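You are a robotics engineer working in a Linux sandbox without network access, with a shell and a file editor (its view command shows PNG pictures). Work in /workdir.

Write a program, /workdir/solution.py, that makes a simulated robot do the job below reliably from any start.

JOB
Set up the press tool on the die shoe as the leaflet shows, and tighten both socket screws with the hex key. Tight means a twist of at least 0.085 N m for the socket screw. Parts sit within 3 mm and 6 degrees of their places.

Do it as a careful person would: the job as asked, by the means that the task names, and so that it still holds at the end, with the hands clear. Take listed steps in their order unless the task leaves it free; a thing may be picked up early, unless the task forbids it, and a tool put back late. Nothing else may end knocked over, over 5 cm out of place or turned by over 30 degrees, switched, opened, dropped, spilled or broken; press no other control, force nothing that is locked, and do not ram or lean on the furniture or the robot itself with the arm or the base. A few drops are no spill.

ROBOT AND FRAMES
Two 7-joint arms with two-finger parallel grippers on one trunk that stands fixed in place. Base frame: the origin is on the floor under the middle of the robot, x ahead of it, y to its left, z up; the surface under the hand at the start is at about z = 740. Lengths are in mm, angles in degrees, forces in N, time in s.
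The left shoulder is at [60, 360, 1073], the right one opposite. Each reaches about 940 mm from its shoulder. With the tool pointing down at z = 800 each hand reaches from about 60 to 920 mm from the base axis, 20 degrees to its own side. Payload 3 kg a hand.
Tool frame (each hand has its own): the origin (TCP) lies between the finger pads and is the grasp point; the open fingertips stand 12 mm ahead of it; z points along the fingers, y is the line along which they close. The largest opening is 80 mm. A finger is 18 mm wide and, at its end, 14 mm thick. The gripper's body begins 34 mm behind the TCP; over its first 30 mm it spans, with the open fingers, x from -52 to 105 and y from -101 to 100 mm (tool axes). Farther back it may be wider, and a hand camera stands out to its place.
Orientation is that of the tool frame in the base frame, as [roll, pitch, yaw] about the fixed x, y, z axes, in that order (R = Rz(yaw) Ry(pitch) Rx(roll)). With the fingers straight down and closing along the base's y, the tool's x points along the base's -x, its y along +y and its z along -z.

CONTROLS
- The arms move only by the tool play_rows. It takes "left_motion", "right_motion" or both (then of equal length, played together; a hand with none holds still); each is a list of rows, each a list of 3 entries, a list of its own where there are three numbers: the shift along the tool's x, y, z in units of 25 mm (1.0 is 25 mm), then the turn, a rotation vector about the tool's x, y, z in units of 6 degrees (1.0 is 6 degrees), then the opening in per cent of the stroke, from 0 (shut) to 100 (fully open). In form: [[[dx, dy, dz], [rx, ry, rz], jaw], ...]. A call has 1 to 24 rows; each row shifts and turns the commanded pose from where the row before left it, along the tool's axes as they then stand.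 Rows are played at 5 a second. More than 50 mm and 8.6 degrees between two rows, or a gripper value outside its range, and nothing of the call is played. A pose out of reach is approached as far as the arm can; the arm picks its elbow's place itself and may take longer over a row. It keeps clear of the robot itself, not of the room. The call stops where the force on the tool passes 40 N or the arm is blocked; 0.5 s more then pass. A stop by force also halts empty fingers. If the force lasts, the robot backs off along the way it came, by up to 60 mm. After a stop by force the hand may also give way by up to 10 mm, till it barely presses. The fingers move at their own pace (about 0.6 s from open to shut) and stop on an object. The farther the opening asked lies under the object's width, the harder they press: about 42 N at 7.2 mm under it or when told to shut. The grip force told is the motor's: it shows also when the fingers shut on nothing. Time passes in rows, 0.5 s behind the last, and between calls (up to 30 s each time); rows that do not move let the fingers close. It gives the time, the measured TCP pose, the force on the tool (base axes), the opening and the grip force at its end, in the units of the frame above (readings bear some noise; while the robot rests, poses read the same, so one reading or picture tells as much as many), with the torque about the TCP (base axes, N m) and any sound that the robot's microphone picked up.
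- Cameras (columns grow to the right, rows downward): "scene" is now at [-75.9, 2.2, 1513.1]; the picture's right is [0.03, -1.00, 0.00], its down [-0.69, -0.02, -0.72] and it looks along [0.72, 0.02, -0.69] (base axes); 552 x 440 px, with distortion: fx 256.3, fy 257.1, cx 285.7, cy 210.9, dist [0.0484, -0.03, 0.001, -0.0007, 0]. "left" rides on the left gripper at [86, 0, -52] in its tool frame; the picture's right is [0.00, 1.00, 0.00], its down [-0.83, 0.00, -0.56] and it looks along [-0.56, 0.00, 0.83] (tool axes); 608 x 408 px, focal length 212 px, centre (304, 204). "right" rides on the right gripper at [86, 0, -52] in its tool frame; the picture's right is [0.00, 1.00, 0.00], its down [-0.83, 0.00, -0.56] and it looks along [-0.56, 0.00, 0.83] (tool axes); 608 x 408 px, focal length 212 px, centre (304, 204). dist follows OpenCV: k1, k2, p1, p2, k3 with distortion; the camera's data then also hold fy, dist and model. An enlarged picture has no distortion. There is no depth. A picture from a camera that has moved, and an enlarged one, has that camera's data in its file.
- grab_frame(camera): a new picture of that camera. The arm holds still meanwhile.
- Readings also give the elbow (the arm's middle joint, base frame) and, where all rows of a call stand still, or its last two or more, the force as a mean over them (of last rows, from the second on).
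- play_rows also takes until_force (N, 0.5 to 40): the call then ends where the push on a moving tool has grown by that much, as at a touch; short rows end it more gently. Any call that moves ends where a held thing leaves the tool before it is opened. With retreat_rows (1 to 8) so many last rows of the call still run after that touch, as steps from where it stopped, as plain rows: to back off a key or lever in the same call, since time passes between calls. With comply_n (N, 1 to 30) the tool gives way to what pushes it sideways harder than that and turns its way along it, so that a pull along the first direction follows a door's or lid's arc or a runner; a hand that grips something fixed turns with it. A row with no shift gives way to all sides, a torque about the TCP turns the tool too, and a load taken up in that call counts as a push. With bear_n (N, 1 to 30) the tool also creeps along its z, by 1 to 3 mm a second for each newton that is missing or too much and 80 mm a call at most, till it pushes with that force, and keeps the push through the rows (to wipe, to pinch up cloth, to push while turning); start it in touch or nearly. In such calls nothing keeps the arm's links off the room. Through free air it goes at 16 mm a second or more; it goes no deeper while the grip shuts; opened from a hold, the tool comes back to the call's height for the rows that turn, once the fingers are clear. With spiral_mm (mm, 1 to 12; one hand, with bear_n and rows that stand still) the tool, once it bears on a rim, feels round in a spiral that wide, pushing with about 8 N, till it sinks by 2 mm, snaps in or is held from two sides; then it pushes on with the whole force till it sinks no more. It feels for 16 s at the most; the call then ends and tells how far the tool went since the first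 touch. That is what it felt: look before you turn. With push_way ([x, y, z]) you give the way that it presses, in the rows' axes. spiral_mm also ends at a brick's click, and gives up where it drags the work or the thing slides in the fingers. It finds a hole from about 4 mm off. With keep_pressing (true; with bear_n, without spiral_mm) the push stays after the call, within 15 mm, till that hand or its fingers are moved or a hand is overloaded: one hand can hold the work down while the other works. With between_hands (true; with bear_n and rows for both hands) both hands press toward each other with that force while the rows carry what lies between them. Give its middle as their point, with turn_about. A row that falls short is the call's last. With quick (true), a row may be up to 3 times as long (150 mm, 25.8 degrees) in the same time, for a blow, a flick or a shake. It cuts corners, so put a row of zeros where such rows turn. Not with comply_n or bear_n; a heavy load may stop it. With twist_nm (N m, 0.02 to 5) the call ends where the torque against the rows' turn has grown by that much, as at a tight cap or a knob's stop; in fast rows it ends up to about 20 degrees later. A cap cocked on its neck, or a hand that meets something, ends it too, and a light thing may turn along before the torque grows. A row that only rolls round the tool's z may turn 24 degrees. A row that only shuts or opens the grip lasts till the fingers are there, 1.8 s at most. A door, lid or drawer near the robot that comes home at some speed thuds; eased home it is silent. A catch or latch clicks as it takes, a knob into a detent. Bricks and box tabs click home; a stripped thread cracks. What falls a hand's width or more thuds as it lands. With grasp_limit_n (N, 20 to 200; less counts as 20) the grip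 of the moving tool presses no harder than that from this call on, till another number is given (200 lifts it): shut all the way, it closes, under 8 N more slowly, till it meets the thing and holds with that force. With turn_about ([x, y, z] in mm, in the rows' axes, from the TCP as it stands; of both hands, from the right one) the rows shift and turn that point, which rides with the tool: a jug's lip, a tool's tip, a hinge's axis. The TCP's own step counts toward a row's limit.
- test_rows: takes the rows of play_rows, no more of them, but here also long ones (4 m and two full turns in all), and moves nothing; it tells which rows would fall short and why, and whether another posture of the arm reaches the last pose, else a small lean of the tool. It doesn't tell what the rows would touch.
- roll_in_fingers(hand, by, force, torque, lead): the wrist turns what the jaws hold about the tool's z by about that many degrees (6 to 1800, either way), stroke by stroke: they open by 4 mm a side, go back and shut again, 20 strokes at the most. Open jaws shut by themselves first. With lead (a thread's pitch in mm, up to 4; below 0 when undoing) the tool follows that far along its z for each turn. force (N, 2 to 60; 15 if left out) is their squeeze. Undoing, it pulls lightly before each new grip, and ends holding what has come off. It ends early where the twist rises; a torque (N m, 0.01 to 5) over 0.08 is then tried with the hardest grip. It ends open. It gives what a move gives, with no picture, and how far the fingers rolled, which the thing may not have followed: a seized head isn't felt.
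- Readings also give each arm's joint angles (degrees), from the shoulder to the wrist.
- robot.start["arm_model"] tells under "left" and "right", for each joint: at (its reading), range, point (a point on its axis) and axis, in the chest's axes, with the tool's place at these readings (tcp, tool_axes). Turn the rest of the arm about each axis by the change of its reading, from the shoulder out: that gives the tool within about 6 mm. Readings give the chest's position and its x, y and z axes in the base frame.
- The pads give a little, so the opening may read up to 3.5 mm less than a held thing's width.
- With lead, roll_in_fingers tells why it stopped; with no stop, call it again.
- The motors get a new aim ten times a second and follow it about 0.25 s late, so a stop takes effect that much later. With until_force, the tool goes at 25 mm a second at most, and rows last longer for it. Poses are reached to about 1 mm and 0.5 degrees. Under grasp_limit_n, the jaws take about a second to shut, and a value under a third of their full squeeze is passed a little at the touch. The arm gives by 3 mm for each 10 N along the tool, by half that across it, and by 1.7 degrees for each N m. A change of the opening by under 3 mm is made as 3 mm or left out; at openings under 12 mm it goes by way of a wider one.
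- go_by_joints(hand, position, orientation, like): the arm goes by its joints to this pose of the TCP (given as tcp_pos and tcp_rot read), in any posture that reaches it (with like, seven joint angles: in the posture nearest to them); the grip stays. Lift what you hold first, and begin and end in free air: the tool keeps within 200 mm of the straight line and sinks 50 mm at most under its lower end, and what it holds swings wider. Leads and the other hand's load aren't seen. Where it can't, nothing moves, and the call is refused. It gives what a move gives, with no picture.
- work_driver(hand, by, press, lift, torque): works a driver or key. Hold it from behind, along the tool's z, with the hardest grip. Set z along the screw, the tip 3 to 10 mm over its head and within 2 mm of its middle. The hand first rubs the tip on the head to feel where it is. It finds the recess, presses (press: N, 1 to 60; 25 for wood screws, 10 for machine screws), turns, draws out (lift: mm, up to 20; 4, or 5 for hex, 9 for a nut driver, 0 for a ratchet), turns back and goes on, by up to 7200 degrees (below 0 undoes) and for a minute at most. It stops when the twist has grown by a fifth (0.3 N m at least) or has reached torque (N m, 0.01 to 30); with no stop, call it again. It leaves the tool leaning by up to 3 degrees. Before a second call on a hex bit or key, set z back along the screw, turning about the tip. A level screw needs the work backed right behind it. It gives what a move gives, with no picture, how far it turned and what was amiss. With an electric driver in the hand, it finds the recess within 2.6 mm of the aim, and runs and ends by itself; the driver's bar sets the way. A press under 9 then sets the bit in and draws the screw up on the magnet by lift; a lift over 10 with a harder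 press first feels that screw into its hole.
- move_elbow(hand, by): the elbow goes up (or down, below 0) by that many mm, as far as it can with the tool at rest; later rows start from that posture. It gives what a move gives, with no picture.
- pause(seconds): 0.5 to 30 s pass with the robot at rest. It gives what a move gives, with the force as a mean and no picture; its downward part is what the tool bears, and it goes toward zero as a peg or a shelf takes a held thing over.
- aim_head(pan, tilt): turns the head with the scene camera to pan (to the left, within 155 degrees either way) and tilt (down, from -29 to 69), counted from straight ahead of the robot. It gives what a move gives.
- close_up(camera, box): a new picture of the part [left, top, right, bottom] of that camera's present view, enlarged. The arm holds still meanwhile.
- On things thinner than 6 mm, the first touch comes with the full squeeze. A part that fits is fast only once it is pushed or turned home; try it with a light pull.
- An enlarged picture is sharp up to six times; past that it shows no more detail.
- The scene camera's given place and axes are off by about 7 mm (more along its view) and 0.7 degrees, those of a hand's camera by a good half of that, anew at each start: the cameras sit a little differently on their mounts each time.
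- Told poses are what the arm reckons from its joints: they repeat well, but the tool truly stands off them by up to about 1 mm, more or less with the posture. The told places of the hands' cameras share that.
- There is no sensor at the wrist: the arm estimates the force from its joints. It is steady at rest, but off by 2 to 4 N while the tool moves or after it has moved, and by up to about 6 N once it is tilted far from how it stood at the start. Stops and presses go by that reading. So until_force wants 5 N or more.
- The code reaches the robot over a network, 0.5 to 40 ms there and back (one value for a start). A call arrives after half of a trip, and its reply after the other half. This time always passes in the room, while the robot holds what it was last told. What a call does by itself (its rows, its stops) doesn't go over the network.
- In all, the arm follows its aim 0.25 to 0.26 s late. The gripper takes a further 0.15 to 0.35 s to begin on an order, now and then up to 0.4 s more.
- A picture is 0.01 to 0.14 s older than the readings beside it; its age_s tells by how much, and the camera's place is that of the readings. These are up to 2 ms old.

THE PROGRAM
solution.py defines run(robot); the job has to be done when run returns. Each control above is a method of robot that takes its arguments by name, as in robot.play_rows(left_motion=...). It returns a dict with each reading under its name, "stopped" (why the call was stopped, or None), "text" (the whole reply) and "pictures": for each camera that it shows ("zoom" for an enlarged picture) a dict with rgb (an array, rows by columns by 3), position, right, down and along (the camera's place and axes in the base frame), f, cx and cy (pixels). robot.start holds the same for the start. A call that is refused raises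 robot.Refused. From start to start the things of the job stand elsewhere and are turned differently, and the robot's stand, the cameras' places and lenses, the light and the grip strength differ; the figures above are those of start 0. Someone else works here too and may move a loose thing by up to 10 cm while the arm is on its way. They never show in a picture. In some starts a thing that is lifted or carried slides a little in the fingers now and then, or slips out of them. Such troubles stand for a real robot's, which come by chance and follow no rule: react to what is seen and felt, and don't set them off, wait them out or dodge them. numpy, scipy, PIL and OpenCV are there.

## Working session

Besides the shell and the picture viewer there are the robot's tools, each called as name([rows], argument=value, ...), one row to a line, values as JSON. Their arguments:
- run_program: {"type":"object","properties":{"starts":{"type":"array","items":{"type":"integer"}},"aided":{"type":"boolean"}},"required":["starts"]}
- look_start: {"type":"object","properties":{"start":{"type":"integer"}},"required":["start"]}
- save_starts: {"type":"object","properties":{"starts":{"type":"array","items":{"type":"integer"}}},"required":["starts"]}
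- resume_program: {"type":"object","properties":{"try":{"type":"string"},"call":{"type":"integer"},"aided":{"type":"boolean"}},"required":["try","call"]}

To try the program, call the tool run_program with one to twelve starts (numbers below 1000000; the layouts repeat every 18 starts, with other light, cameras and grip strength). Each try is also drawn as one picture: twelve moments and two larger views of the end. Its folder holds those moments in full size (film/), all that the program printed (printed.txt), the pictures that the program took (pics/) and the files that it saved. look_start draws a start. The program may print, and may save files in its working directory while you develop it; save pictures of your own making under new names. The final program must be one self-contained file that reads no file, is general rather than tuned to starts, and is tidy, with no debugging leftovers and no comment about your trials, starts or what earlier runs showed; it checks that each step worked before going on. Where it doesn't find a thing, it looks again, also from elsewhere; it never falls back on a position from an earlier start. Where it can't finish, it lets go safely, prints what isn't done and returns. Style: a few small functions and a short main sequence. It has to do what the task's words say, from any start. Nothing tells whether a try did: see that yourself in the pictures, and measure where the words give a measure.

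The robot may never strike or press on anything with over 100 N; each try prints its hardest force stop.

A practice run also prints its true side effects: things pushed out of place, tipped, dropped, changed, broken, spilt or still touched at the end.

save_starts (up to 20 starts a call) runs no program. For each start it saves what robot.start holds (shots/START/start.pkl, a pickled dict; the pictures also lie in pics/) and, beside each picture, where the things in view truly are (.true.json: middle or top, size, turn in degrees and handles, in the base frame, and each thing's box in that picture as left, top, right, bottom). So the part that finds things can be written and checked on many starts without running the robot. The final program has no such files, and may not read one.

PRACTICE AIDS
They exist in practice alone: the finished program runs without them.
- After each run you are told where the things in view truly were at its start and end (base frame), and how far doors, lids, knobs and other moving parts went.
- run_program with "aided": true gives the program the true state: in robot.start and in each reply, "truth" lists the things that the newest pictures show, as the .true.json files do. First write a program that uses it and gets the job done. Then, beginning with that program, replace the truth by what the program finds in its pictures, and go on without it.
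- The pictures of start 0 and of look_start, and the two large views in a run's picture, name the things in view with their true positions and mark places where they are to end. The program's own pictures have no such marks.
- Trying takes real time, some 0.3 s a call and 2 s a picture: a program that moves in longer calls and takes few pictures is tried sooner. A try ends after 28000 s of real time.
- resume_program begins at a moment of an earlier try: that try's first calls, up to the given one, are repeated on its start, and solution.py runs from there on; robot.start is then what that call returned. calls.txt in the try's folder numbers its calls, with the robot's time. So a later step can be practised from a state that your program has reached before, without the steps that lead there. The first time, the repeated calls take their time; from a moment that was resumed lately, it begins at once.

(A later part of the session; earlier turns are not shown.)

```bash
cd /workdir; cat dev/h1.py dev/t0.py dev/t18.py; cat dev/lg.py dev/sh.py; cat /tmp/o.py; ls runs | tail -12; nproc
```

```text
# ==== drop harness
import zlib
D = dict(left=0, n=None, rng=None, cap=10**9, name='')
_take, _play, _survey = Cell.take, Arm.play, Cell.survey
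def take(c, arm, thing, grasps):
    _take(c, arm, thing, grasps)
    if D['left'] and D['n'] is None and not thing.lying: D['n'] = int(D['rng'].integers(3, 48))
def play(s, rows, **o):
    if G['calls'] > D['cap']: D['cap'] = 10**9; raise Failure('HARNESS cap')
    if s.held and D['n'] is not None and not o:
        if len(rows) > D['n']:
            k, D['n'] = D['n'], None; D['left'] -= 1
            rows = (rows + [(0 * UP, 0 * UP)] * 3)[:k + 3]
            rows = [[list(np.divide(a, 25)), list(np.divide(b, 6)), 0 if i < k else min(100, (s.held + 12) / .8)] for i, (a, b) in enumerate(rows)][-24:]
            s.read(s.robot.play_rows(**{s.side + '_motion': rows})); note('DROP', s.point)
            s.held, s.tip = 0., np.zeros(3); raise Trouble('HARNESS drop')
        D['n'] -= len(rows)
    if not s.held: D['n'] = None
    return _play(s, rows, **o)
def survey(c, centre, fallen=None):
    n = len(G['views']); _survey(c, centre, fallen)
    if fallen: note('TRUTH', {(*t['centre'], t['yaw'], t['tilt']) for v in G['views'][n:] for t in v['truth'] if t['name'] == fallen.name})
Cell.take, Arm.play, Cell.survey = take, play, survey
def steps(c, drops, last=17):
    D['rng'] = np.random.default_rng(zlib.crc32(c.right.shoe.tobytes()) + SEED)
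    for step in PLAN[len(c.built):last]:
        D['left'] = drops(step[0]); D['cap'] = G['calls'] + 60 + 130 * D['left']
        try: c.install(*step)
        except (Failure, Trouble) as e:
            print('FAILED', step[0].name, e); D['cap'] = 10**9; c.let_go(); c.lost = None
            if step[0] in (PILLAR, SPRING, PUNCH_PLATE, SHANK_PLATE): return
            c.built.append(Thing(step[0], np.array([0, 0, 0, 0, 90.]), 0))
SEED = 0
# ==== drop harness
import zlib
D = dict(left=0, n=None, rng=None, cap=10**9, name='')
_take, _play, _survey = Cell.take, Arm.play, Cell.survey
def take(c, arm, thing, grasps):
    _take(c, arm, thing, grasps)
    if D['left'] and D['n'] is None and not thing.lying: D['n'] = int(D['rng'].integers(3, 48))
def play(s, rows, **o):
    if G['calls'] > D['cap']: D['cap'] = 10**9; raise Failure('HARNESS cap')
    if s.held and D['n'] is not None and not o:
        if len(rows) > D['n']:
            k, D['n'] = D['n'], None; D['left'] -= 1
            rows = (rows + [(0 * UP, 0 * UP)] * 3)[:k + 3]
            rows = [[list(np.divide(a, 25)), list(np.divide(b, 6)), 0 if i < k else min(100, (s.held + 12) / .8)] for i, (a, b) in enumerate(rows)][-24:]
            s.read(s.robot.play_rows(**{s.side + '_motion': rows})); note('DROP', s.point)
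            s.held, s.tip = 0., np.zeros(3); raise Trouble('HARNESS drop')
        D['n'] -= len(rows)
    if not s.held: D['n'] = None
    return _play(s, rows, **o)
def survey(c, centre, fallen=None):
    n = len(G['views']); _survey(c, centre, fallen)
    if fallen: note('TRUTH', {(*t['centre'], t['yaw'], t['tilt']) for v in G['views'][n:] for t in v['truth'] if t['name'] == fallen.name})
Cell.take, Arm.play, Cell.survey = take, play, survey
def steps(c, drops, last=17):
    D['rng'] = np.random.default_rng(zlib.crc32(c.right.shoe.tobytes()) + SEED)
    for step in PLAN[len(c.built):last]:
        D['left'] = drops(step[0]); D['cap'] = G['calls'] + 60 + 130 * D['left']
        try: c.install(*step)
        except (Failure, Trouble) as e:
            print('FAILED', step[0].name, e); D['cap'] = 10**9; c.let_go(); c.lost = None
            if step[0] in (PILLAR, SPRING, PUNCH_PLATE, SHANK_PLATE): return
            c.built.append(Thing(step[0], np.array([0, 0, 0, 0, 90.]), 0))
SEED = 0

# ==== drop harness
import zlib
D = dict(left=0, n=None, rng=None, cap=10**9, name='')
_take, _play, _survey = Cell.take, Arm.play, Cell.survey
def take(c, arm, thing, grasps):
    _take(c, arm, thing, grasps)
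    if D['left'] and D['n'] is None and not thing.lying: D['n'] = int(D['rng'].integers(3, 48))
def play(s, rows, **o):
    if G['calls'] > D['cap']: D['cap'] = 10**9; raise Failure('HARNESS cap')
    if s.held and D['n'] is not None and not o:
        if len(rows) > D['n']:
            k, D['n'] = D['n'], None; D['left'] -= 1
            rows = (rows + [(0 * UP, 0 * UP)] * 3)[:k + 3]
            rows = [[list(np.divide(a, 25)), list(np.divide(b, 6)), 0 if i < k else min(100, (s.held + 12) / .8)] for i, (a, b) in enumerate(rows)][-24:]
            s.read(s.robot.play_rows(**{s.side + '_motion': rows})); note('DROP', s.point)
            s.held, s.tip = 0., np.zeros(3); raise Trouble('HARNESS drop')
        D['n'] -= len(rows)
    if not s.held: D['n'] = None
    return _play(s, rows, **o)
def survey(c, centre, fallen=None):
    n = len(G['views']); _survey(c, centre, fallen)
    if fallen: note('TRUTH', {(*t['centre'], t['yaw'], t['tilt']) for v in G['views'][n:] for t in v['truth'] if t['name'] == fallen.name})
Cell.take, Arm.play, Cell.survey = take, play, survey
def steps(c, drops, last=17):
    D['rng'] = np.random.default_rng(zlib.crc32(c.right.shoe.tobytes()) + SEED)
    for step in PLAN[len(c.built):last]:
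        D['left'] = drops(step[0]); D['cap'] = G['calls'] + 60 + 130 * D['left']
        try: c.install(*step)
        except (Failure, Trouble) as e:
            print('FAILED', step[0].name, e); D['cap'] = 10**9; c.let_go(); c.lost = None
            if step[0] in (PILLAR, SPRING, PUNCH_PLATE, SHANK_PLATE): return
            c.built.append(Thing(step[0], np.array([0, 0, 0, 0, 90.]), 0))
SEED = 0

def job(robot):
    c = Cell(robot); c.find_shoe(); steps(c, lambda p: 1)
    D['left'] = 1; D['cap'] = 10**9
    c.tighten(); print('seated', c.seated(c.right, SHANK_PLATE, 0, 0))
import sys; sys.path.insert(0,'/workdir/dev')
from core import *
def log(run):
    L=pickle.load(open(f'/workdir/runs/{run}/log.pkl','rb')); out=[]
    for d in L:
        if 'rgb' in d:
            v=View(cv2.imdecode(d['rgb'],1),d['pos'],d['axes'],d['f'],d['centre']); v.__dict__.update({k:x for k,x in d.items() if k not in ('rgb',)}); out.append(v)
    return out,{k:x for d in L if 'rgb' not in d for k,x in d.items()}
def sheet(views,cols=4,w=int(__import__("os").environ.get("W",300)),out='/tmp/m.png'):
    ims=[]
    for i,v in views:
        im=cv2.rotate(v.rgb[:,:,::-1],cv2.ROTATE_180); s=w/max(im.shape[:2]); im=cv2.resize(im,None,fx=s,fy=s,interpolation=cv2.INTER_AREA)
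        cv2.putText(im,'%d %s'%(i,v.tag),(2,12),0,.42,(0,255,255),1); ims.append(im)
    h=max(i.shape[0] for i in ims); M=np.zeros((h*((len(ims)+cols-1)//cols),w*cols,3),np.uint8)
    for k,im in enumerate(ims): M[k//cols*h:k//cols*h+im.shape[0],k%cols*w:k%cols*w+im.shape[1]]=im
    cv2.imwrite(out,M)
if __name__=='__main__':
    V,_=log(sys.argv[1])
    if len(sys.argv)==2: print(' | '.join('%d %s'%(i,v.tag) for i,v in enumerate(V)))
    else: sheet([(int(i),V[int(i)]) for i in sys.argv[2:]])
# sh.py RUN call... : the views whose call number lies in the given ranges a-b
import sys; sys.path.insert(0,'/workdir/dev')
import lg,os
V,_=lg.log(sys.argv[1]); R=[list(map(int,a.split('-'))) for a in sys.argv[2:]]
lg.sheet([(i,v) for i,v in enumerate(V) if any(r[0]<=int(v.tag.split()[0])<=r[-1] for r in R)],cols=int(os.environ.get('C',4)),w=int(os.environ.get('W',450)))
import sys; sys.path.insert(0,'/workdir'); sys.path.insert(0,'/workdir/dev')
import solution as S, lg, time, numpy as np
from solution import *
class R: 
    start={f'{s}_{k}':v for s in('left','right') for k,v in dict(tcp_pos=[600,0,1000],tcp_rot=[180,0,180],gripper_width=80,ft_torque=[0,0,0]).items()}|{'left_joint angles':[0]*7,'right_joint angles':[0]*7}
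def offline(run,call,first,fallen,centre):
    V,_=lg.log(run); c=restore(R,run,call); it=iter(V[first:first+4])
    Arm.travel=lambda *a:None; Cell.use=lambda c,a:a
    Arm.look=lambda s,*a:(lambda v:View(v.rgb,v.pos,v.axes,v.f,v.centre))(next(it))
    t=time.time(); S._survey(c,np.array(centre),fallen); print('time',time.time()-t)
    return c,V
if __name__=='__main__':
    c,V=offline('036_start3',32,11,None,[700,-265,0])
    for t in c.things: print(t.part.name,t.pose,'%.2f'%t.score)
    c,V=offline('036_start2',276,73,STRIPPER,[703,266,0])
    for t in c.things: print(t.part.name,t.pose,'%.2f'%t.score)
    t=[t for t in c.things if t.part is STRIPPER][0]; c.things.remove(t) if 0 else None; c.things=[u for u in c.things if u is not t]
    t0=time.time(); print(c.grasps(c.left,t)[:3],time.time()-t0)
036_start3
036_start6
036_start7
036_start8
036_start9
037_start7
038_start3
038_start4
039_start2
039_start7
040_start0
040_start8
2
```

```bash
cd /workdir; cp dev/p*_*.py dev/bak/ 2>/dev/null; mkdir -p dev/bak/c7; cp dev/p1_eye.py dev/p2_arm.py dev/p3_job.py dev/bak/c7/; grep -v -E "^ +[0-9]+ (q |carry|grasps|short|TRUE in|cal |shoe )" runs/040_start8/log.txt | cut -c1-230 | sed -n 1,110p
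```

```text
   41 survey [651.44 260.16 791.  ] None 3
   50 survey [ 648.49 -214.83  791.  ] None 18
== 50 t 113.0 ('small die button', 0, 26)
   55 inspect [ 570.34 -199.41  780.29    0.     90.  ] [('small die button', [570.1, -199.7, 777.2, 0.0, 90.0], 0.67)]
   55 grasp right [ 570.15 -199.73  793.67] 130 31.0
   60 DROP [687.75  46.5  776.07]
small die button: HARNESS drop; looking again
   66 placed [-2.88  0.24 -5.38  0.    0.  ] 0.25
   74 survey [667.95  46.6  791.  ] [([534.0, -155.0, 781.0, 0.0, 90.0], 0.43), ([659.0, 47.0, 781.0, 0.0, 90.0], 0.44)] 22
   74 TRUTH {(659.0, 46.0, 780.0, -71.0, 0), (532.0, -156.0, 778.0, 143.0, 0)}
   81 inspect [658.55  46.51 781.17   0.    90.  ] [('small die button', [658.7, 45.6, 780.1, 0.0, 90.0], 0.58)]
   81 grasp left [658.68  45.6  796.58] 270 31.0
   90 in hand [ 0.   -0.13 28.02] [-0.   -0.   28.02] [ 0. 90.] 0.29
   90 hole [-0.15  0.18  0.36] 0.70
   94 tap [0. 0.] [ 0.37 -0.21 -5.48]
   96 end [  0.37  -1.65 -12.68] 2.7
   103 placed [-0.85 -1.44  7.26  0.    0.  ] 0.40
   108 press [ 1.08  0.3  -7.36]
   114 placed [-0.03 -0.1   0.24  0.    0.  ] 0.58
== 114 t 252.0 ('small die button', 0, -26)
   121 inspect [ 533.51 -155.49  781.14    0.     90.  ] [('small die button', [532.2, -156.5, 778.2, 0.0, 90.0], 0.7)]
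   121 grasp right [ 532.23 -156.54  794.67] 90 31.0
   129 DROP [687.13  -6.16 784.27]
small die button: HARNESS drop; looking again
   135 placed [-1.02 -0.36  0.28  0.    0.  ] 0.09
   143 survey [667.95  -6.1  791.  ] [([691.0, -8.0, 777.0, 158.0, -16.0], 0.26)] 20
   143 TRUTH {(692.0, -8.0, 775.0, 82.0, 68), (688.0, 46.0, 766.0, -73.0, 0)}
   147 inspect [690.97  -8.31 777.16 158.31 -16.4 ] [('small die button', [692.1, -8.1, 775.3, 337.3, 24.9], 0.39)]
   147 grasp right [686.64  -5.86 780.7 ] 337.3075596816172 31.0
   155 set down [545.92  21.02 742.34]
   165 survey [545.92  21.02 791.  ] [([548.0, 13.0, 750.0, -1.0, -1.0], 0.4)] 21
   165 TRUTH {(548.0, 14.0, 749.0, 90.0, 90), (688.0, 46.0, 766.0, -73.0, 0)}
   170 inspect [547.83  13.29 750.21  -0.8   -0.81] [('small die button', [547.7, 13.7, 748.9, 0.2, 1.0], 0.5)]
   170 grasp left [541.25  13.65 752.7 ] 0.18204350970004127 31.0
   185 inspect [538.07  19.72 928.     0.    90.  ] [('small die button', [538.6, 18.2, 929.5, 0.0, 90.0], 0.55)]
   185 grasp right [538.6   18.21 946.01] 90.0 31.0
   199 in hand [ 0.   -0.3  28.49] [-0.   -0.   28.49] [ 0. 90.] 0.31
   199 hole [-0.12  0.37 -0.49] 0.62
   203 tap [0. 0.] [ 0.08 -1.   -1.61]
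   209 in hand [ 0.48 -0.56 26.89] [ 0.   -0.   26.89] [ 0. 90.] 0.48
   209 hole [-0.37  0.27 -0.49] 0.51
   213 tap [0. 0.] [1.56 0.46 3.3 ]
   217 tap [1. 0.] [ 0.47 -1.74  1.8 ]
   221 tap [-1.  0.] [-1.77  3.52  3.7 ]
   225 tap [0.  0.8] [0.25 0.36 2.9 ]
   229 tap [ 0.  -0.8] [1.56 1.46 2.8 ]
   233 tap [2. 0.] [ 0.17 -2.19 -1.6 ]
   237 tap [-2.  0.] [0.32 5.4  4.3 ]
   241 tap [1.2 0.9] [ 0.23 -1.08 -2.  ]
   245 tap [-1.2 -0.9] [2.11 2.85 3.7 ]
   249 tap [ 1.2 -0.9] [ 0.71 -0.99 -1.8 ]
   253 tap [-1.2  0.9] [-1.72  3.16  4.2 ]
   259 in hand [-1.14  0.02 31.09] [ 0.48  0.   31.09] [ 0. 90.] 0.50
   259 hole [ 0.13  0.24 -0.61] 0.80
   263 tap [0. 0.] [ 0.61  1.17 -1.58]
   267 tap [1. 0.] [ 0.3   0.13 -1.38]
   271 tap [-1.  0.] [ 0.09  3.17 -2.79]
   275 tap [0.  0.8] [ 0.03  3.13 -2.88]
   279 tap [ 0.  -0.8] [-0.16  1.98 -2.28]
   283 tap [2. 0.] [ 0.3  -0.92 -1.48]
   287 tap [-2.  0.] [-0.01  3.3  -5.67]
   289 end [ 0.04  2.9  -6.07] 8.3
   296 placed [0.71 2.55 9.   0.   0.  ] 0.24
   304 survey [667.95  -4.7  791.  ] [([688.0, -3.0, 776.0, 0.0, 90.0], 0.43)] 20
   304 TRUTH {(688.0, -5.0, 775.0, 74.0, 9), (688.0, 46.0, 766.0, -73.0, 0)}
FAILED small die button HARNESS cap
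== 307 t 625.7 ('large die button', 0, 0)
   312 inspect [ 678.69 -222.43  779.75    0.     90.  ] [('large die button', [677.7, -222.5, 779.0, 0.0, 90.0], 0.65)]
   312 grasp right [ 677.73 -222.51  795.52] 10 36
   321 DROP [688.36  20.58 784.72]
large die button: HARNESS drop; looking again
   327 placed [-3.32 -4.85  5.71  0.    0.  ] 0.18
   335 survey [667.95  20.7  791.  ] [([683.0, 16.0, 776.0, 0.0, 90.0], 0.36), ([685.0, -2.0, 775.0, 0.0, 90.0], 0.23)] 20
   335 TRUTH {(686.0, 18.0, 776.0, -134.0, 23)}
   337 unwind [-116.9   12.4  105.5  128.5  -14.4   55.8  -47.7]
   339 unwound [-14.6  -4.6   1.  126.8   0.3  58.1 -58.4]
   345 inspect [683.25  15.8  776.29   0.    90.  ] [('large die button', [684.7, 14.7, 773.7, 0.0, 90.0], 0.15)]
   352 inspect [685.34  -1.79 775.44   0.    90.  ] [('large die button', [688.3, -0.9, 776.4, 0.0, 90.0], 0.0)]
   362 survey [ 648.49 -214.83  791.  ] [] 18
   362 TRUTH {(686.0, 18.0, 776.0, -134.0, 23)}
   371 survey [649.95  20.17 791.  ] [([683.0, 16.0, 777.0, 0.0, 90.0], 0.37), ([686.0, -1.0, 776.0, 0.0, 90.0], 0.21)] 20
   371 TRUTH {(686.0, 18.0, 776.0, -134.0, 23)}
   379 inspect [683.04  15.99 776.97   0.    90.  ] [('large die button', [684.7, 15.0, 774.1, 0.0, 90.0], 0.14)]
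   387 inspect [685.92  -1.16 776.3    0.    90.  ] [('large die button', [688.5, -1.3, 776.6, 0.0, 90.0], 0.13)]
   397 survey [651.44 260.16 791.  ] [] 18
   397 TRUTH {(686.0, 18.0, 776.0, -134.0, 23)}
   406 survey [ 507.14 -108.95  791.  ] [([682.0, 14.0, 777.0, 0.0, 90.0], 0.3)] 19
   406 TRUTH {(686.0, 18.0, 776.0, -134.0, 23)}
   412 inspect [681.59  13.88 777.15   0.    90.  ] [('large die button', [684.0, 16.1, 776.1, 0.0, 90.0], 0.15)]
   422 survey [508.76 151.05 791.  ] [([684.0, 16.0, 775.0, 0.0, 90.0], 0.22)] 21
   422 TRUTH {(686.0, 18.0, 776.0, -134.0, 23)}
   427 inspect [684.2   15.84 774.68   0.    90.  ] [('large die button', [682.7, 14.5, 776.1, 0.0, 90.0], 0.12)]
   437 survey [ 505.52 -368.94  791.  ] [] 20
   437 TRUTH {(686.0, 18.0, 776.0, -134.0, 23)}
FAILED large die button the large die button is not in sight
== 437 t 1015.7 ('gauge pin', 40, 45)
   444 inspect [ 688.67 -258.11  764.3     0.     90.  ] [('gauge pin', [688.4, -257.3, 763.7, 0.0, 90.0], 0.29), ('socket screw', [688.5, -258.2, 766.1, 0.0, 90.0], 0.51)]
   453 survey [ 648.49 -214.83  791.  ] [([689.0, -258.0, 765.0, 0.0, 90.0], 0.51), ([688.0, -313.0, 765.0, 0.0, 90.0], 0.49), ([611.0, -312.0, 764.0, 0.0, 90.0], 0.46), ([533.0, -312.0, 765.0, 0.0, 90.0], 0.41), ([670.0, -87.0, 7
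   453 TRUTH {(533.0, -313.0, 764.0, -90.0, 0), (611.0, -313.0, 764.0, -90.0, 0)}
   459 inspect [ 688.54 -257.96  765.31    0.     90.  ] [('gauge pin', [688.5, -257.2, 763.5, 0.0, 90.0], 0.28), ('socket screw', [688.8, -258.1, 765.5, 0.0, 90.0], 0.5)]
   465 inspect [ 688.03 -312.96  764.52    0.     90.  ] [('gauge pin', [689.8, -313.5, 763.1, 0.0, 90.0], 0.37), ('socket screw', [689.7, -313.2, 766.0, 0.0, 90.0], 0.49)]
   471 inspect [ 610.56 -312.07  764.39    0.     90.  ] [('gauge pin', [611.2, -313.2, 763.6, 0.0, 90.0], 0.59), ('socket screw', [612.1, -313.4, 766.2, 0.0, 90.0], 0.22)]
   471 grasp right [ 611.18 -313.21  782.59] 90 22
   476 DROP [571.84 -72.99 765.68]
gauge pin: HARNESS drop; looking again
   487 survey [571.8 -72.9 791. ] [([533.0, -312.0, 765.0, 0.0, 90.0], 0.41), ([572.0, -96.0, 745.0, 0.0, 90.0], 0.35)] 19
   487 TRUTH {(533.0, -313.0, 764.0, -90.0, 0), (572.0, -96.0, 759.0, -93.0, 0)}
   492 inspect [ 532.92 -311.64  764.68    0.     90.  ] [('gauge pin', [533.3, -313.0, 763.7, 0.0, 90.0], 0.52), ('socket screw', [534.2, -313.2, 766.3, 0.0, 90.0], 0.22)]
   492 grasp right [ 533.26 -312.95  782.74] 90 22
   502 in hand [ 0.   -0.25 37.46] [ 0.   -0.   37.46] [ 0. 90.] 0.45
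```

```bash
cd /workdir; grep -v -E "^ +[0-9]+ (q |carry|grasps|short|TRUE in|cal |shoe |hole|in hand|unw|end |placed|stroke|tip|head|press|tap)" runs/040_start8/log.txt | sed -e 's/\.0\b//g' -e 's/  */ /g' | cut -c1-210 | awk '$1>502 || $1=="==" || $1=="FAILED" || $1 ~ /[a-z]/' | sed -n 12,130p
```

```text
 518 inspect [571.92 -96.35 744.77 0. 90. ] [('gauge pin', [568.4, -92.3, 742.8, 0, 90], 0), ('socket screw', [567.2, -94.6, 744.7, 0, 90], 0.09)]
 528 survey [ 648.49 -214.83 791. ] [([689, -258, 765, 0, 90], 0.49), ([688, -313, 764, 0, 90], 0.48), ([566, -74, 746, 288, 4], 0.39), ([670, -88, 743, 180, -1], 0.28), ([773, -323, 783, 0, 90], 0.23)] 20
 528 TRUTH {(728, 65, 773, 179, 0), (565, -74, 744, -162, 90)}
 533 inspect [566.27 -74.16 746.42 288.44 4.47] [('gauge pin', [565.3, -73.9, 742.6, 468, 0.9], 0.3)]
 533 grasp right [566.5 -77.68 751.55] 647.9825541485237 22.000000000000004
 542 set down [546.44 20.58 738.8 ]
 553 survey [546.44 20.58 791. ] [([689, -258, 765, 0, 90], 0.49), ([688, -313, 764, 0, 90], 0.48), ([773, -323, 783, 0, 90], 0.23), ([547, 21, 748, -0, -6], 0.45), ([638, -43, 768, 270, -3], 0.25)] 20
 553 TRUTH {(728, 65, 773, 179, 0), (547, 21, 744, 90, 90)}
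 559 inspect [546.82 21.26 747.66 -0.09 -6.1 ] [('gauge pin', [547.3, 20.7, 742.1, 0.6, 2.2], 0.38)]
 559 grasp left [543.28 20.69 750.92] 0.6163095169879209 22
 574 inspect [538.07 19.72 928. 0. 90. ] [('gauge pin', [539.1, 21.4, 926.6, 0, 90], 0.43), ('socket screw', [538.2, 21.7, 928.7, 0, 90], 0.18)]
 574 grasp right [539.11 21.35 945.63] 90 22
 587 STOP stopped in row 8 (right hand): the held thing left the tool; the commanded pose is now the measured one 
gauge pin: it slipped out of the fingers; looking again
 601 survey [667.95 -25.2 791. ] [([689, -258, 765, 0, 90], 0.49), ([688, -313, 764, 0, 90], 0.48), ([773, -323, 783, 0, 90], 0.23), ([715, -18, 774, 330, -4], 0.42)] 21
 601 TRUTH {(728, 65, 773, 179, 0), (715, -18, 772, 59, 90)}
 607 inspect [714.83 -18.46 773.57 329.97 -4.05] [('gauge pin', [715, -17.9, 771.2, 509.9, 2.4], 0.38)]
 607 grasp right [718.44 -19.9 780.02] 689.8963873075835 22.000000000000004
 615 set down [546.2 20.53 739.7 ]
 626 survey [546.2 20.53 791. ] [([689, -258, 765, 0, 90], 0.49), ([688, -313, 764, 0, 90], 0.48), ([773, -323, 783, 0, 90], 0.23), ([686, -7, 769, 0, 90], 0.31), ([547, 20, 747, -1, -3], 0.46), ([638, -43, 769
 626 TRUTH {(728, 65, 773, 179, 0), (547, 21, 744, -90, 90)}
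 632 inspect [547.22 20.38 746.9 -0.86 -2.55] [('gauge pin', [547.5, 20, 741.1, 0.6, 3.5], 0.42)]
 632 grasp left [543.49 19.99 749.9 ] 0.6300261479586136 22
 648 inspect [538.07 19.72 928. 0. 90. ] [('gauge pin', [538.3, 21.4, 927.1, 0, 90], 0.39), ('socket screw', [537.4, 21.8, 929.6, 0, 90], 0.17)]
 648 grasp right [538.31 21.35 946.08] 90 22
== 681 t 1552.3 ('guide pillar', 0, 58)
 687 inspect [ 766.8 -204.03 801.15 0. 90. ] [('guide pillar', [767, -203.7, 800.4, 0, 90], 0.52)]
 687 grasp right [ 767.02 -203.74 849.36] 90 26
 696 DROP [689. 77.15 784.26]
guide pillar: HARNESS drop; looking again
 710 survey [667.95 77.2 791. ] [([767, -259, 801, 0, 90], 0.45)] 17
 710 TRUTH {(667, 86, 814, -166, 27), (767, -258, 800, -90, 0)}
 716 inspect [ 766.6 -259.06 800.96 0. 90. ] [('guide pillar', [767, -258.7, 800.3, 0, 90], 0.54)]
 716 grasp right [ 767.04 -258.65 849.33] 90 26
== 747 t 1681.2 ('guide pillar', 0, -58)
 756 survey [ 648.49 -214.83 791. ] [([699, -78, 745, 0, -2], 0.37), ([741, -40, 803, 77, 43], 0.23)] 18
 756 TRUTH {(688, 78, 800, -79, 0), (712, 143, 746, 102, 90)}
 761 inspect [699.43 -77.83 745.17 0.47 -1.65] [('guide pillar', [696.3, -81.8, 744.7, 179.7, -0.1], 0.29)]
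 761 grasp right [702.81 -81.86 752.7 ] 359.6875790187788 26.000000000000004
 764 grasp right [742.81 -82.08 752.7 ] 359.6875790187788 26.000000000000004
 767 grasp right [702.81 -81.86 752.7 ] 359.6875790187788 16.000000000000004
 770 grasp right [696.31 -81.83 752.7 ] 359.6875790187788 26.000000000000004
 773 drag [ 0. -1. 0.]
guide pillar: the fingers meet something beside the guide pillar; looking again
 787 survey [ 667.95 -111.2 791. ] [([695, -85, 739, 180, 1], 0.25)] 16
 787 TRUTH {(688, 78, 800, -79, 0), (712, 143, 746, 102, 90)}
 792 inspect [694.52 -85.47 739.49 179.74 0.65] [('guide pillar', [698.8, -81.1, 745.2, 359.7, -0.1], 0.32)]
 792 grasp right [705.27 -81.17 752.7 ] 359.68905926025906 26
 795 grasp right [745.27 -81.39 752.7 ] 359.68905926025906 26
 798 grasp right [705.27 -81.17 752.7 ] 359.68905926025906 16
 801 grasp right [698.77 -81.14 752.7 ] 359.68905926025906 26
 804 drag [ 0.01 -1. 0. ]
guide pillar: the fingers meet something beside the guide pillar; looking again
 818 survey [ 667.95 -110.2 791. ] [([695, -86, 739, 179, 1], 0.27)] 16
 818 TRUTH {(688, 78, 800, -79, 0), (712, 143, 746, 102, 90)}
 823 inspect [695.44 -86.03 739.37 179.44 1.22] [('guide pillar', [698.6, -81.2, 744.7, 360.2, 2.4], 0.23)]
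 831 survey [ 648.49 -214.83 791. ] [([696, -78, 745, 1, -2], 0.34), ([728, -36, 796, 279, -29], 0.2)] 17
 831 TRUTH {(688, 78, 800, -79, 0), (712, 143, 746, 102, 90)}
 836 inspect [695.93 -77.74 744.54 0.64 -2.02] [('guide pillar', [696.7, -82.1, 746, 179.7, 0], 0.31)]
 836 grasp right [703.2 -82.11 752.7 ] 359.7215814990934 26.000000000000004
 839 grasp right [743.19 -82.3 752.7 ] 359.7215814990934 26.000000000000004
 842 grasp right [703.2 -82.11 752.7 ] 359.7215814990934 16.000000000000004
 845 grasp right [696.7 -82.07 752.7 ] 359.7215814990934 26.000000000000004
 848 drag [-0.01 -1. 0. ]
guide pillar: the fingers meet something beside the guide pillar; looking again
 862 survey [ 667.95 -110.6 791. ] [([695, -86, 739, 180, 0], 0.26)] 16
 862 TRUTH {(688, 78, 800, -79, 0), (712, 143, 746, 102, 90)}
 866 inspect [695.48 -85.76 738.87 179.85 0.24] [('guide pillar', [690.8, -82, 745.5, 359.7, -0.3], 0.27)]
 875 survey [ 648.49 -214.83 791. ] [([696, -78, 745, 0, -1], 0.35)] 16
 875 TRUTH {(688, 78, 800, -79, 0), (712, 143, 746, 102, 90)}
 880 inspect [695.74 -77.8 745.06 0.21 -1.38] [('guide pillar', [698.6, -81.9, 744.8, -0.4, 0], 0.29)]
 880 grasp right [705.15 -81.96 752.7 ] -0.35628488659884594 26
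 883 grasp right [745.15 -82.21 752.7 ] -0.35628488659884594 26
 886 grasp right [705.15 -81.96 752.7 ] -0.35628488659884594 16
 889 grasp right [698.65 -81.92 752.7 ] -0.35628488659884594 26
 892 drag [ 0.01 -1. 0. ]
guide pillar: the fingers meet something beside the guide pillar; looking again
 906 survey [ 667.95 -111.7 791. ] [([696, -86, 740, 179, 1], 0.27)] 16
 906 TRUTH {(688, 78, 800, -79, 0), (712, 143, 746, 102, 90)}
 911 inspect [695.75 -85.9 739.72 179.48 0.91] [('guide pillar', [696.4, -80.9, 745, 179.6, -0.9], 0.29)]
 911 grasp right [702.92 -80.9 754.02] 359.5841071483311 26.000000000000004
 914 grasp right [742.92 -81.19 752.7 ] 359.5841071483311 26.000000000000004
 917 grasp right [702.92 -80.9 754.02] 359.5841071483311 16.000000000000004
 920 grasp right [696.42 -80.86 754.02] 359.5841071483311 26.000000000000004
 923 drag [-0.01 -1. 0. ]
guide pillar: the fingers meet something beside the guide pillar; looking again
 937 survey [ 667.95 -108.8 791. ] [([695, -86, 738, 180, 0], 0.25)] 16
 937 TRUTH {(688, 78, 800, -79, 0), (712, 143, 746, 102, 90)}
FAILED guide pillar HARNESS cap
== 940 t 2287.6 ()
 947 inspect [ 765.94 -313.06 840.02 179.83 0.07] [('hex key', [766.5, -313, 839.5, 359.4, 1.3], 0.72)]
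 947 grasp right [ 766.52 -312.98 842.49] 359.42291340342126 30
Traceback (most recent call last):
 File "solution.py", line 1058, in run
 try: job(Spy(robot))
 ~~~^^^^^^^^^^^^
 File "solution.py", line 1099, in job
 c.tighten(); print('seated', c.seated(c.right, SHANK_PLATE, 0, 0))
 ~~~~~~~~~^^
 File "solution.py", line 1052, in g
 snap(c); print('==', G['calls'], 't', G['t'], a and (a[0].name, *a[1:]), flush=True); return f(c, *a)
 ~^^^^^^^
 File "solution.py", line 985, in tighten
 heads[i], resisted = self.stroke(arm, heads[i])
 ~~~~~^^^
IndexError: list index out of range
END 950 2304.2 {'play_rows': 1302, 'close_up': 133, 'go_by_joints': 2} 2187
```

```bash
cd /workdir; grep -v -E "^ +[0-9]+ (q |carry|grasps|short|TRUE in|cal |shoe |hole|in hand|unw|end |placed|stroke|tip|head|press|tap|survey)" runs/040_start0/log.txt | sed -e 's/\.0\b//g' -e 's/  */ /g' | cut -c1-170 | awk '/gauge pin., 40, 45/{p=1} /guide pillar., 0, 58/{p=0} /socket screw., 0, 41/{p=1} p' | head -120
```

```text
== 274 t 607.8 ('gauge pin', 40, 45)
 281 inspect [ 611.7 -262.32 763.58 0. 90. ] [('gauge pin', [611.9, -262.9, 764.4, 0, 90], 0.51), ('socket screw', [612.8, -263.3, 766.9, 0, 90], 0.22)]
 281 grasp right [ 611.94 -262.94 783.37] 90 22
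 288 set down [546.3 70.97 740.37]
 297 inspect [546.3 70.97 759.37 90. 90. ] [('gauge pin', [546.7, 71.1, 758.6, 0, 90], 0.6), ('socket screw', [547.6, 71.4, 759.7, 0, 90], 0.22)]
 297 grasp left [546.73 71.14 777.64] 270 22
 302 DROP [650.24 116.12 776.54]
gauge pin: HARNESS drop; looking again
 315 TRUTH {(617, 141, 744, -24, 90), (533, -263, 764, -90, 0)}
 320 inspect [617.77 141.78 743.81 246.27 0.16] [('gauge pin', [618.1, 141.5, 743.9, 245.5, 1.9], 0.36)]
 320 grasp right [609.69 142.92 752.7 ] 530.5463491792171 52.775733759804766
 325 STOP stopped in row 2 (right hand): the held thing left the tool; the commanded pose is now the measured one 
gauge pin: the fingers did not get the gauge pin; looking again
 336 TRUTH {(533, -263, 764, -90, 0), (636, 171, 744, -3, 90)}
 340 inspect [636.21 171.86 744.91 88.09 -1.94] [('gauge pin', [636, 171.3, 743.5, 266.7, 0.9], 0.26)]
 348 inspect [ 533.83 -262.14 763.95 0. 90. ] [('gauge pin', [533.9, -262.1, 764.1, 0, 90], 0.53), ('socket screw', [534.8, -261.8, 766.5, 0, 90], 0.2)]
 348 grasp left [ 533.92 -262.1 783.08] 270 22
== 368 t 809.8 ('gauge pin', 40, -45)
 373 inspect [435.91 117.17 746.74 179.34 7.89] [('gauge pin', [436.3, 121, 745.6, 180.5, 8.6], 0.11)]
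 383 TRUTH {(728, 115, 773, 29, 0), (636, 171, 744, -3, 90)}
 389 inspect [ 689.76 -207.21 763.45 0. 90. ] [('gauge pin', [690.4, -207.2, 761.5, 0, 90], 0.27), ('socket screw', [690.1, -207.4, 765.3, 0, 90], 0.54)]
 394 inspect [670.14 -35.1 738.88 179.87 -0.18] [('gauge pin', [672.7, -35.1, 737.4, 181, -3.6], 0.09)]
 402 TRUTH {(728, 115, 773, 29, 0), (636, 171, 744, -3, 90)}
 408 inspect [636.22 170.82 745.36 267.83 3.35] [('gauge pin', [636.1, 171.6, 743.6, 447.1, 1.5], 0.31)]
 408 grasp left [638.55 175.67 752.46] 612.1481209207869 22.17709167676537
 411 grasp left [635.95 167.58 752.46] 642.1481209207869 28.177091676765365
 414 grasp left [635.95 167.58 752.46] 642.1481209207869 18.177091676765365
 417 grasp left [628.38 163.71 752.46] 747.1481209207869 50.90896534380867
 420 drag [-0.12 0.99 0. ]
gauge pin: the fingers meet something beside the gauge pin; looking again
 435 TRUTH {(635, 187, 744, -3, 90), (728, 115, 773, 29, 0)}
 439 inspect [635.86 187.7 744.42 267.44 2.02] [('gauge pin', [635.7, 188, 743.3, 447, 0.9], 0.28)]
 439 grasp left [635.94 192.5 752.21] 447.03427051926093 22
 448 set down [546.57 70.37 739.08]
 462 TRUTH {(546, 71, 744, -90, 90), (728, 115, 773, 29, 0)}
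 469 inspect [546.64 71.72 744.76 -0.01 0.6 ] [('gauge pin', [546.5, 71.1, 741.7, 2.3, 8], 0.41)]
 469 grasp left [542.57 70.95 750.18] 2.2982487382161247 22
 485 inspect [538.57 70.25 928. 0. 90. ] [('gauge pin', [538.6, 71.9, 925.8, 0, 90], 0.28), ('socket screw', [539.6, 71.7, 927.9, 0, 90], 0.18)]
 485 grasp right [538.63 71.88 944.76] 90 22
FAILED gauge pin HARNESS cap
== 1302 t 2707.1 ('socket screw', 0, 41)
 1309 inspect [ 689.89 -207.52 765.93 0. 90. ] [('gauge pin', [689.5, -207.5, 762.4, 0, 90], 0.31), ('socket screw', [689.6, -207.8, 766.4, 0, 90], 0.48)]
 1309 grasp right [ 689.58 -207.83 786.38] 90 23.7
 1318 DROP [689.1 111.26 855.28]
socket screw: HARNESS drop; looking again
 1332 TRUTH {(679, 123, 843, -140, 83)}
 1338 inspect [679.37 123.41 842.64 128.57 7.8 ] [('socket screw', [679.3, 123, 842.7, 128.3, 6.7], 0.38)]
 1338 grasp left [678.35 113.56 851.36] 428.3141120683762 44.830762113533154
 1347 set down [546.93 69.86 738.48]
 1360 TRUTH {(547, 63, 744, 2, 84)}
 1366 inspect [546.98 64.08 744.05 271.09 8.05] [('socket screw', [547.4, 62.8, 742.2, 451.1, -18.9], 0.43)]
 1366 grasp left [547.46 59.95 752.14] 451.1208146445126 23.7
 1376 set down [546.06 69.52 737.13]
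 1388 TRUTH {(547, 70, 744, -87, 84)}
 1395 inspect [546.91 70.25 744.15 181.43 10.38] [('socket screw', [546.4, 69.5, 741.8, 362, -18.5], 0.34)]
 1395 grasp left [543.55 69.37 751.73] 361.9573262778466 23.7
 1405 set down [547.07 71.07 737.13]
 1418 TRUTH {(547, 71, 744, -87, 84)}
 1424 inspect [547.65 71.55 744.07 180.13 10.63] [('socket screw', [547.8, 71, 742.4, 180.9, 9.8], 0.33)]
 1424 grasp left [543.1 70.96 750.86] 180.93550599131927 23.7
 1434 set down [547.13 69.9 737.61]
 1448 TRUTH {(546, 70, 744, 92, 84)}
 1457 inspect [546.91 70.53 743.91 0.57 9.48] [('socket screw', [546.4, 69.9, 743.8, 2.4, 6.3], 0.34)]
 1457 grasp left [543.41 69.81 752.44] 2.4324192477958633 23.7
 1471 inspect [538.57 70.25 928. 0. 90. ] [('socket screw', [538.9, 70.3, 928.8, 0, 90], 0), ('gauge pin', [539.8, 73.4, 923.2, 0, 90], 0.22)]
 1471 grasp right [539.76 73.41 947.2 ] 90 23.7
FAILED socket screw HARNESS cap
== 1498 t 3107.6 ('socket screw', 0, -41)
 1504 inspect [ 689.71 -262.25 766.3 0. 90. ] [('socket screw', [689.7, -262.8, 765.7, 0, 90], 0), ('gauge pin', [690.1, -262, 763.9, 0, 90], 0.28)]
 1513 TRUTH {(552, 28, 755, 15, 0)}
 1519 inspect [ 689.5 -262.24 766.1 0. 90. ] [('gauge pin', [690, -262.7, 762.6, 0, 90], 0.34), ('socket screw', [689.8, -262.6, 765.7, 0, 90], 0.51)]
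 1519 grasp right [ 689.77 -262.65 785.7 ] 145 23.7
 1528 DROP [689.07 29.08 855.1 ]
socket screw: HARNESS drop; looking again
== 1534 t 3164.4 ()
 1540 inspect [ 767.45 -262.58 840.04 180.35 -0.43] [('hex key', [767.6, -262.6, 838.7, 359.8, 2.1], 0.7)]
 1540 grasp right [ 767.64 -262.63 841.67] 359.7687299529978 30
 1544 DROP [ 767.49 -262.7 858.27]
hex key: HARNESS drop; trying again
 1553 TRUTH set()
 1560 inspect [ 767.32 -262.28 840.41 353.84 0.93] [('hex key', [767.2, -262.4, 839.2, 353.6, 1.4], 0.66)]
 1560 grasp right [ 767.16 -262.37 842.22] 353.6106374519472 30
 1657 SHORT , approached as far as the arm can: row 15 (row 15: the arm would meet the robot's body; short by 12 mm and 4 degrees)
 1658 SHORT , approached as far as the arm can: row 1 (row 1: the arm would meet the robot's body; short by 15 mm and 6 degrees)
 1659 SHORT , approached as far as the arm can: row 1 (row 1: the arm would meet the robot's body; short by 15 mm and 6 degrees)
hex key: the right arm did not get to [ 0. 0. 873.]; trying again
 1662 SHORT , approached as far as the arm can: row 1 (row 1: the arm would meet the robot's body; short by 14 mm and 5 degrees)
 1664 SHORT , approached as far as the arm can: row 1 (row 1: the arm would meet the robot's body; short by 15 mm and 6 degrees)
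 1665 SHORT , approached as far as the arm can: row 1 (row 1: the arm would meet the robot's body; short by 15 mm and 6 degrees)
 1666 SHORT , approached as far as the arm can: row 1 (row 1: the arm would meet the robot's body; short by 15 mm and 6 degrees)
hex key: the right arm did not get to [ 0. 0. 873.]; trying again
 1669 SHORT , approached as far as the arm can: row 1 (row 1: the arm would meet the robot's body; short by 15 mm and 5 degrees)
 1670 SHORT , approached as far as the arm can: row 2 (row 2: the arm would meet the robot's body; short by 24 mm and 0 degrees)
 1671 SHORT , approached as far as the arm can: row 1 (row 1: the arm would meet the robot's body; short by 26 mm and 0 degrees)
 1672 SHORT , approached as far as the arm can: row 1 (row 1: the arm would meet the robot's body; short by 19 mm and 0 degrees)
hex key: the right arm did not get to [ 44. 3. 873.]; trying again
 1674 SHORT , approached as far as the arm can: row 1 (row 1: the arm would meet the robot's body; short by 15 mm and 6 degrees)
 1675 SHORT , approached as far as the arm can: row 3 (row 3: the arm would meet the robot's body; short by 8 mm and 0 degrees)
 1676 SHORT , approached as far as the arm can: row 1 (row 1: the arm would meet the robot's body; short by 19 mm and 0 degrees)
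 1677 SHORT , approached as far as the arm can: row 1 (row 1: the arm would meet the robot's body; short by 19 mm and 0 degrees)
hex key: the right arm did not get to [ 44. 3. 873.]; trying again
 1679 SHORT , approached as far as the arm can: row 1 (row 1: the arm would meet the robot's body; short by 15 mm and 6 degrees)
 1680 SHORT , approached as far as the arm can: row 1 (row 1: the arm would meet the robot's body; short by 9 mm and 0 degrees)
 1681 SHORT , approached as far as the arm can: row 1 (row 1: the arm would meet the robot's body; short by 34 mm and 0 degrees)
 1682 SHORT , approached as far as the arm can: row 1 (row 1: the arm would meet the robot's body; short by 34 mm and 0 degrees)
hex key: the right arm did not get to [ 44. 3. 873.]; trying again
 1684 SHORT , approached as far as the arm can: row 1 (row 1: the arm would meet the robot's body; short by 14 mm and 6 degrees)
 1685 SHORT , approached as far as the arm can: row 2 (row 2: the arm would meet the robot's body; short by 26 mm and 0 degrees)
 1686 SHORT , approached as far as the arm can: row 1 (row 1: the arm would meet the robot's body; short by 30 mm and 0 degrees)
 1687 SHORT , approached as far as the arm can: row 1 (row 1: the arm would meet the robot's body; short by 30 mm and 0 degrees)
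hex key: the right arm did not get to [ 44. 3. 873.]; trying again
 1689 SHORT , approached as far as the arm can: row 1 (row 1: the arm would meet the robot's body; short by 14 mm and 5 degrees)
 1690 SHORT , approached as far as the arm can: row 1 (row 1: the arm would meet the robot's body; short by 27 mm and 0 degrees)
 1691 SHORT , approached as far as the arm can: row 1 (row 1: the arm would meet the robot's body; short by 30 mm and 0 degrees)
 1692 SHORT , approached as far as the arm can: row 1 (row 1: the arm would meet the robot's body; short by 30 mm and 0 degrees)
hex key: the right arm did not get to [ 43. 3. 873.]; trying again
 1693 SHORT , approached as far as the arm can: row 1 (row 1: the arm would meet the robot's body; short by 15 mm and 5 degrees)
 1694 SHORT , approached as far as the arm can: row 1 (row 1: the arm would meet the robot's body; short by 30 mm and 0 degrees)
 1695 SHORT , approached as far as the arm can: row 1 (row 1: the arm would meet the robot's body; short by 30 mm and 0 degrees)
 1696 SHORT , approached as far as the arm can: row 1 (row 1: the arm would meet the robot's body; short by 30 mm and 0 degrees)
```

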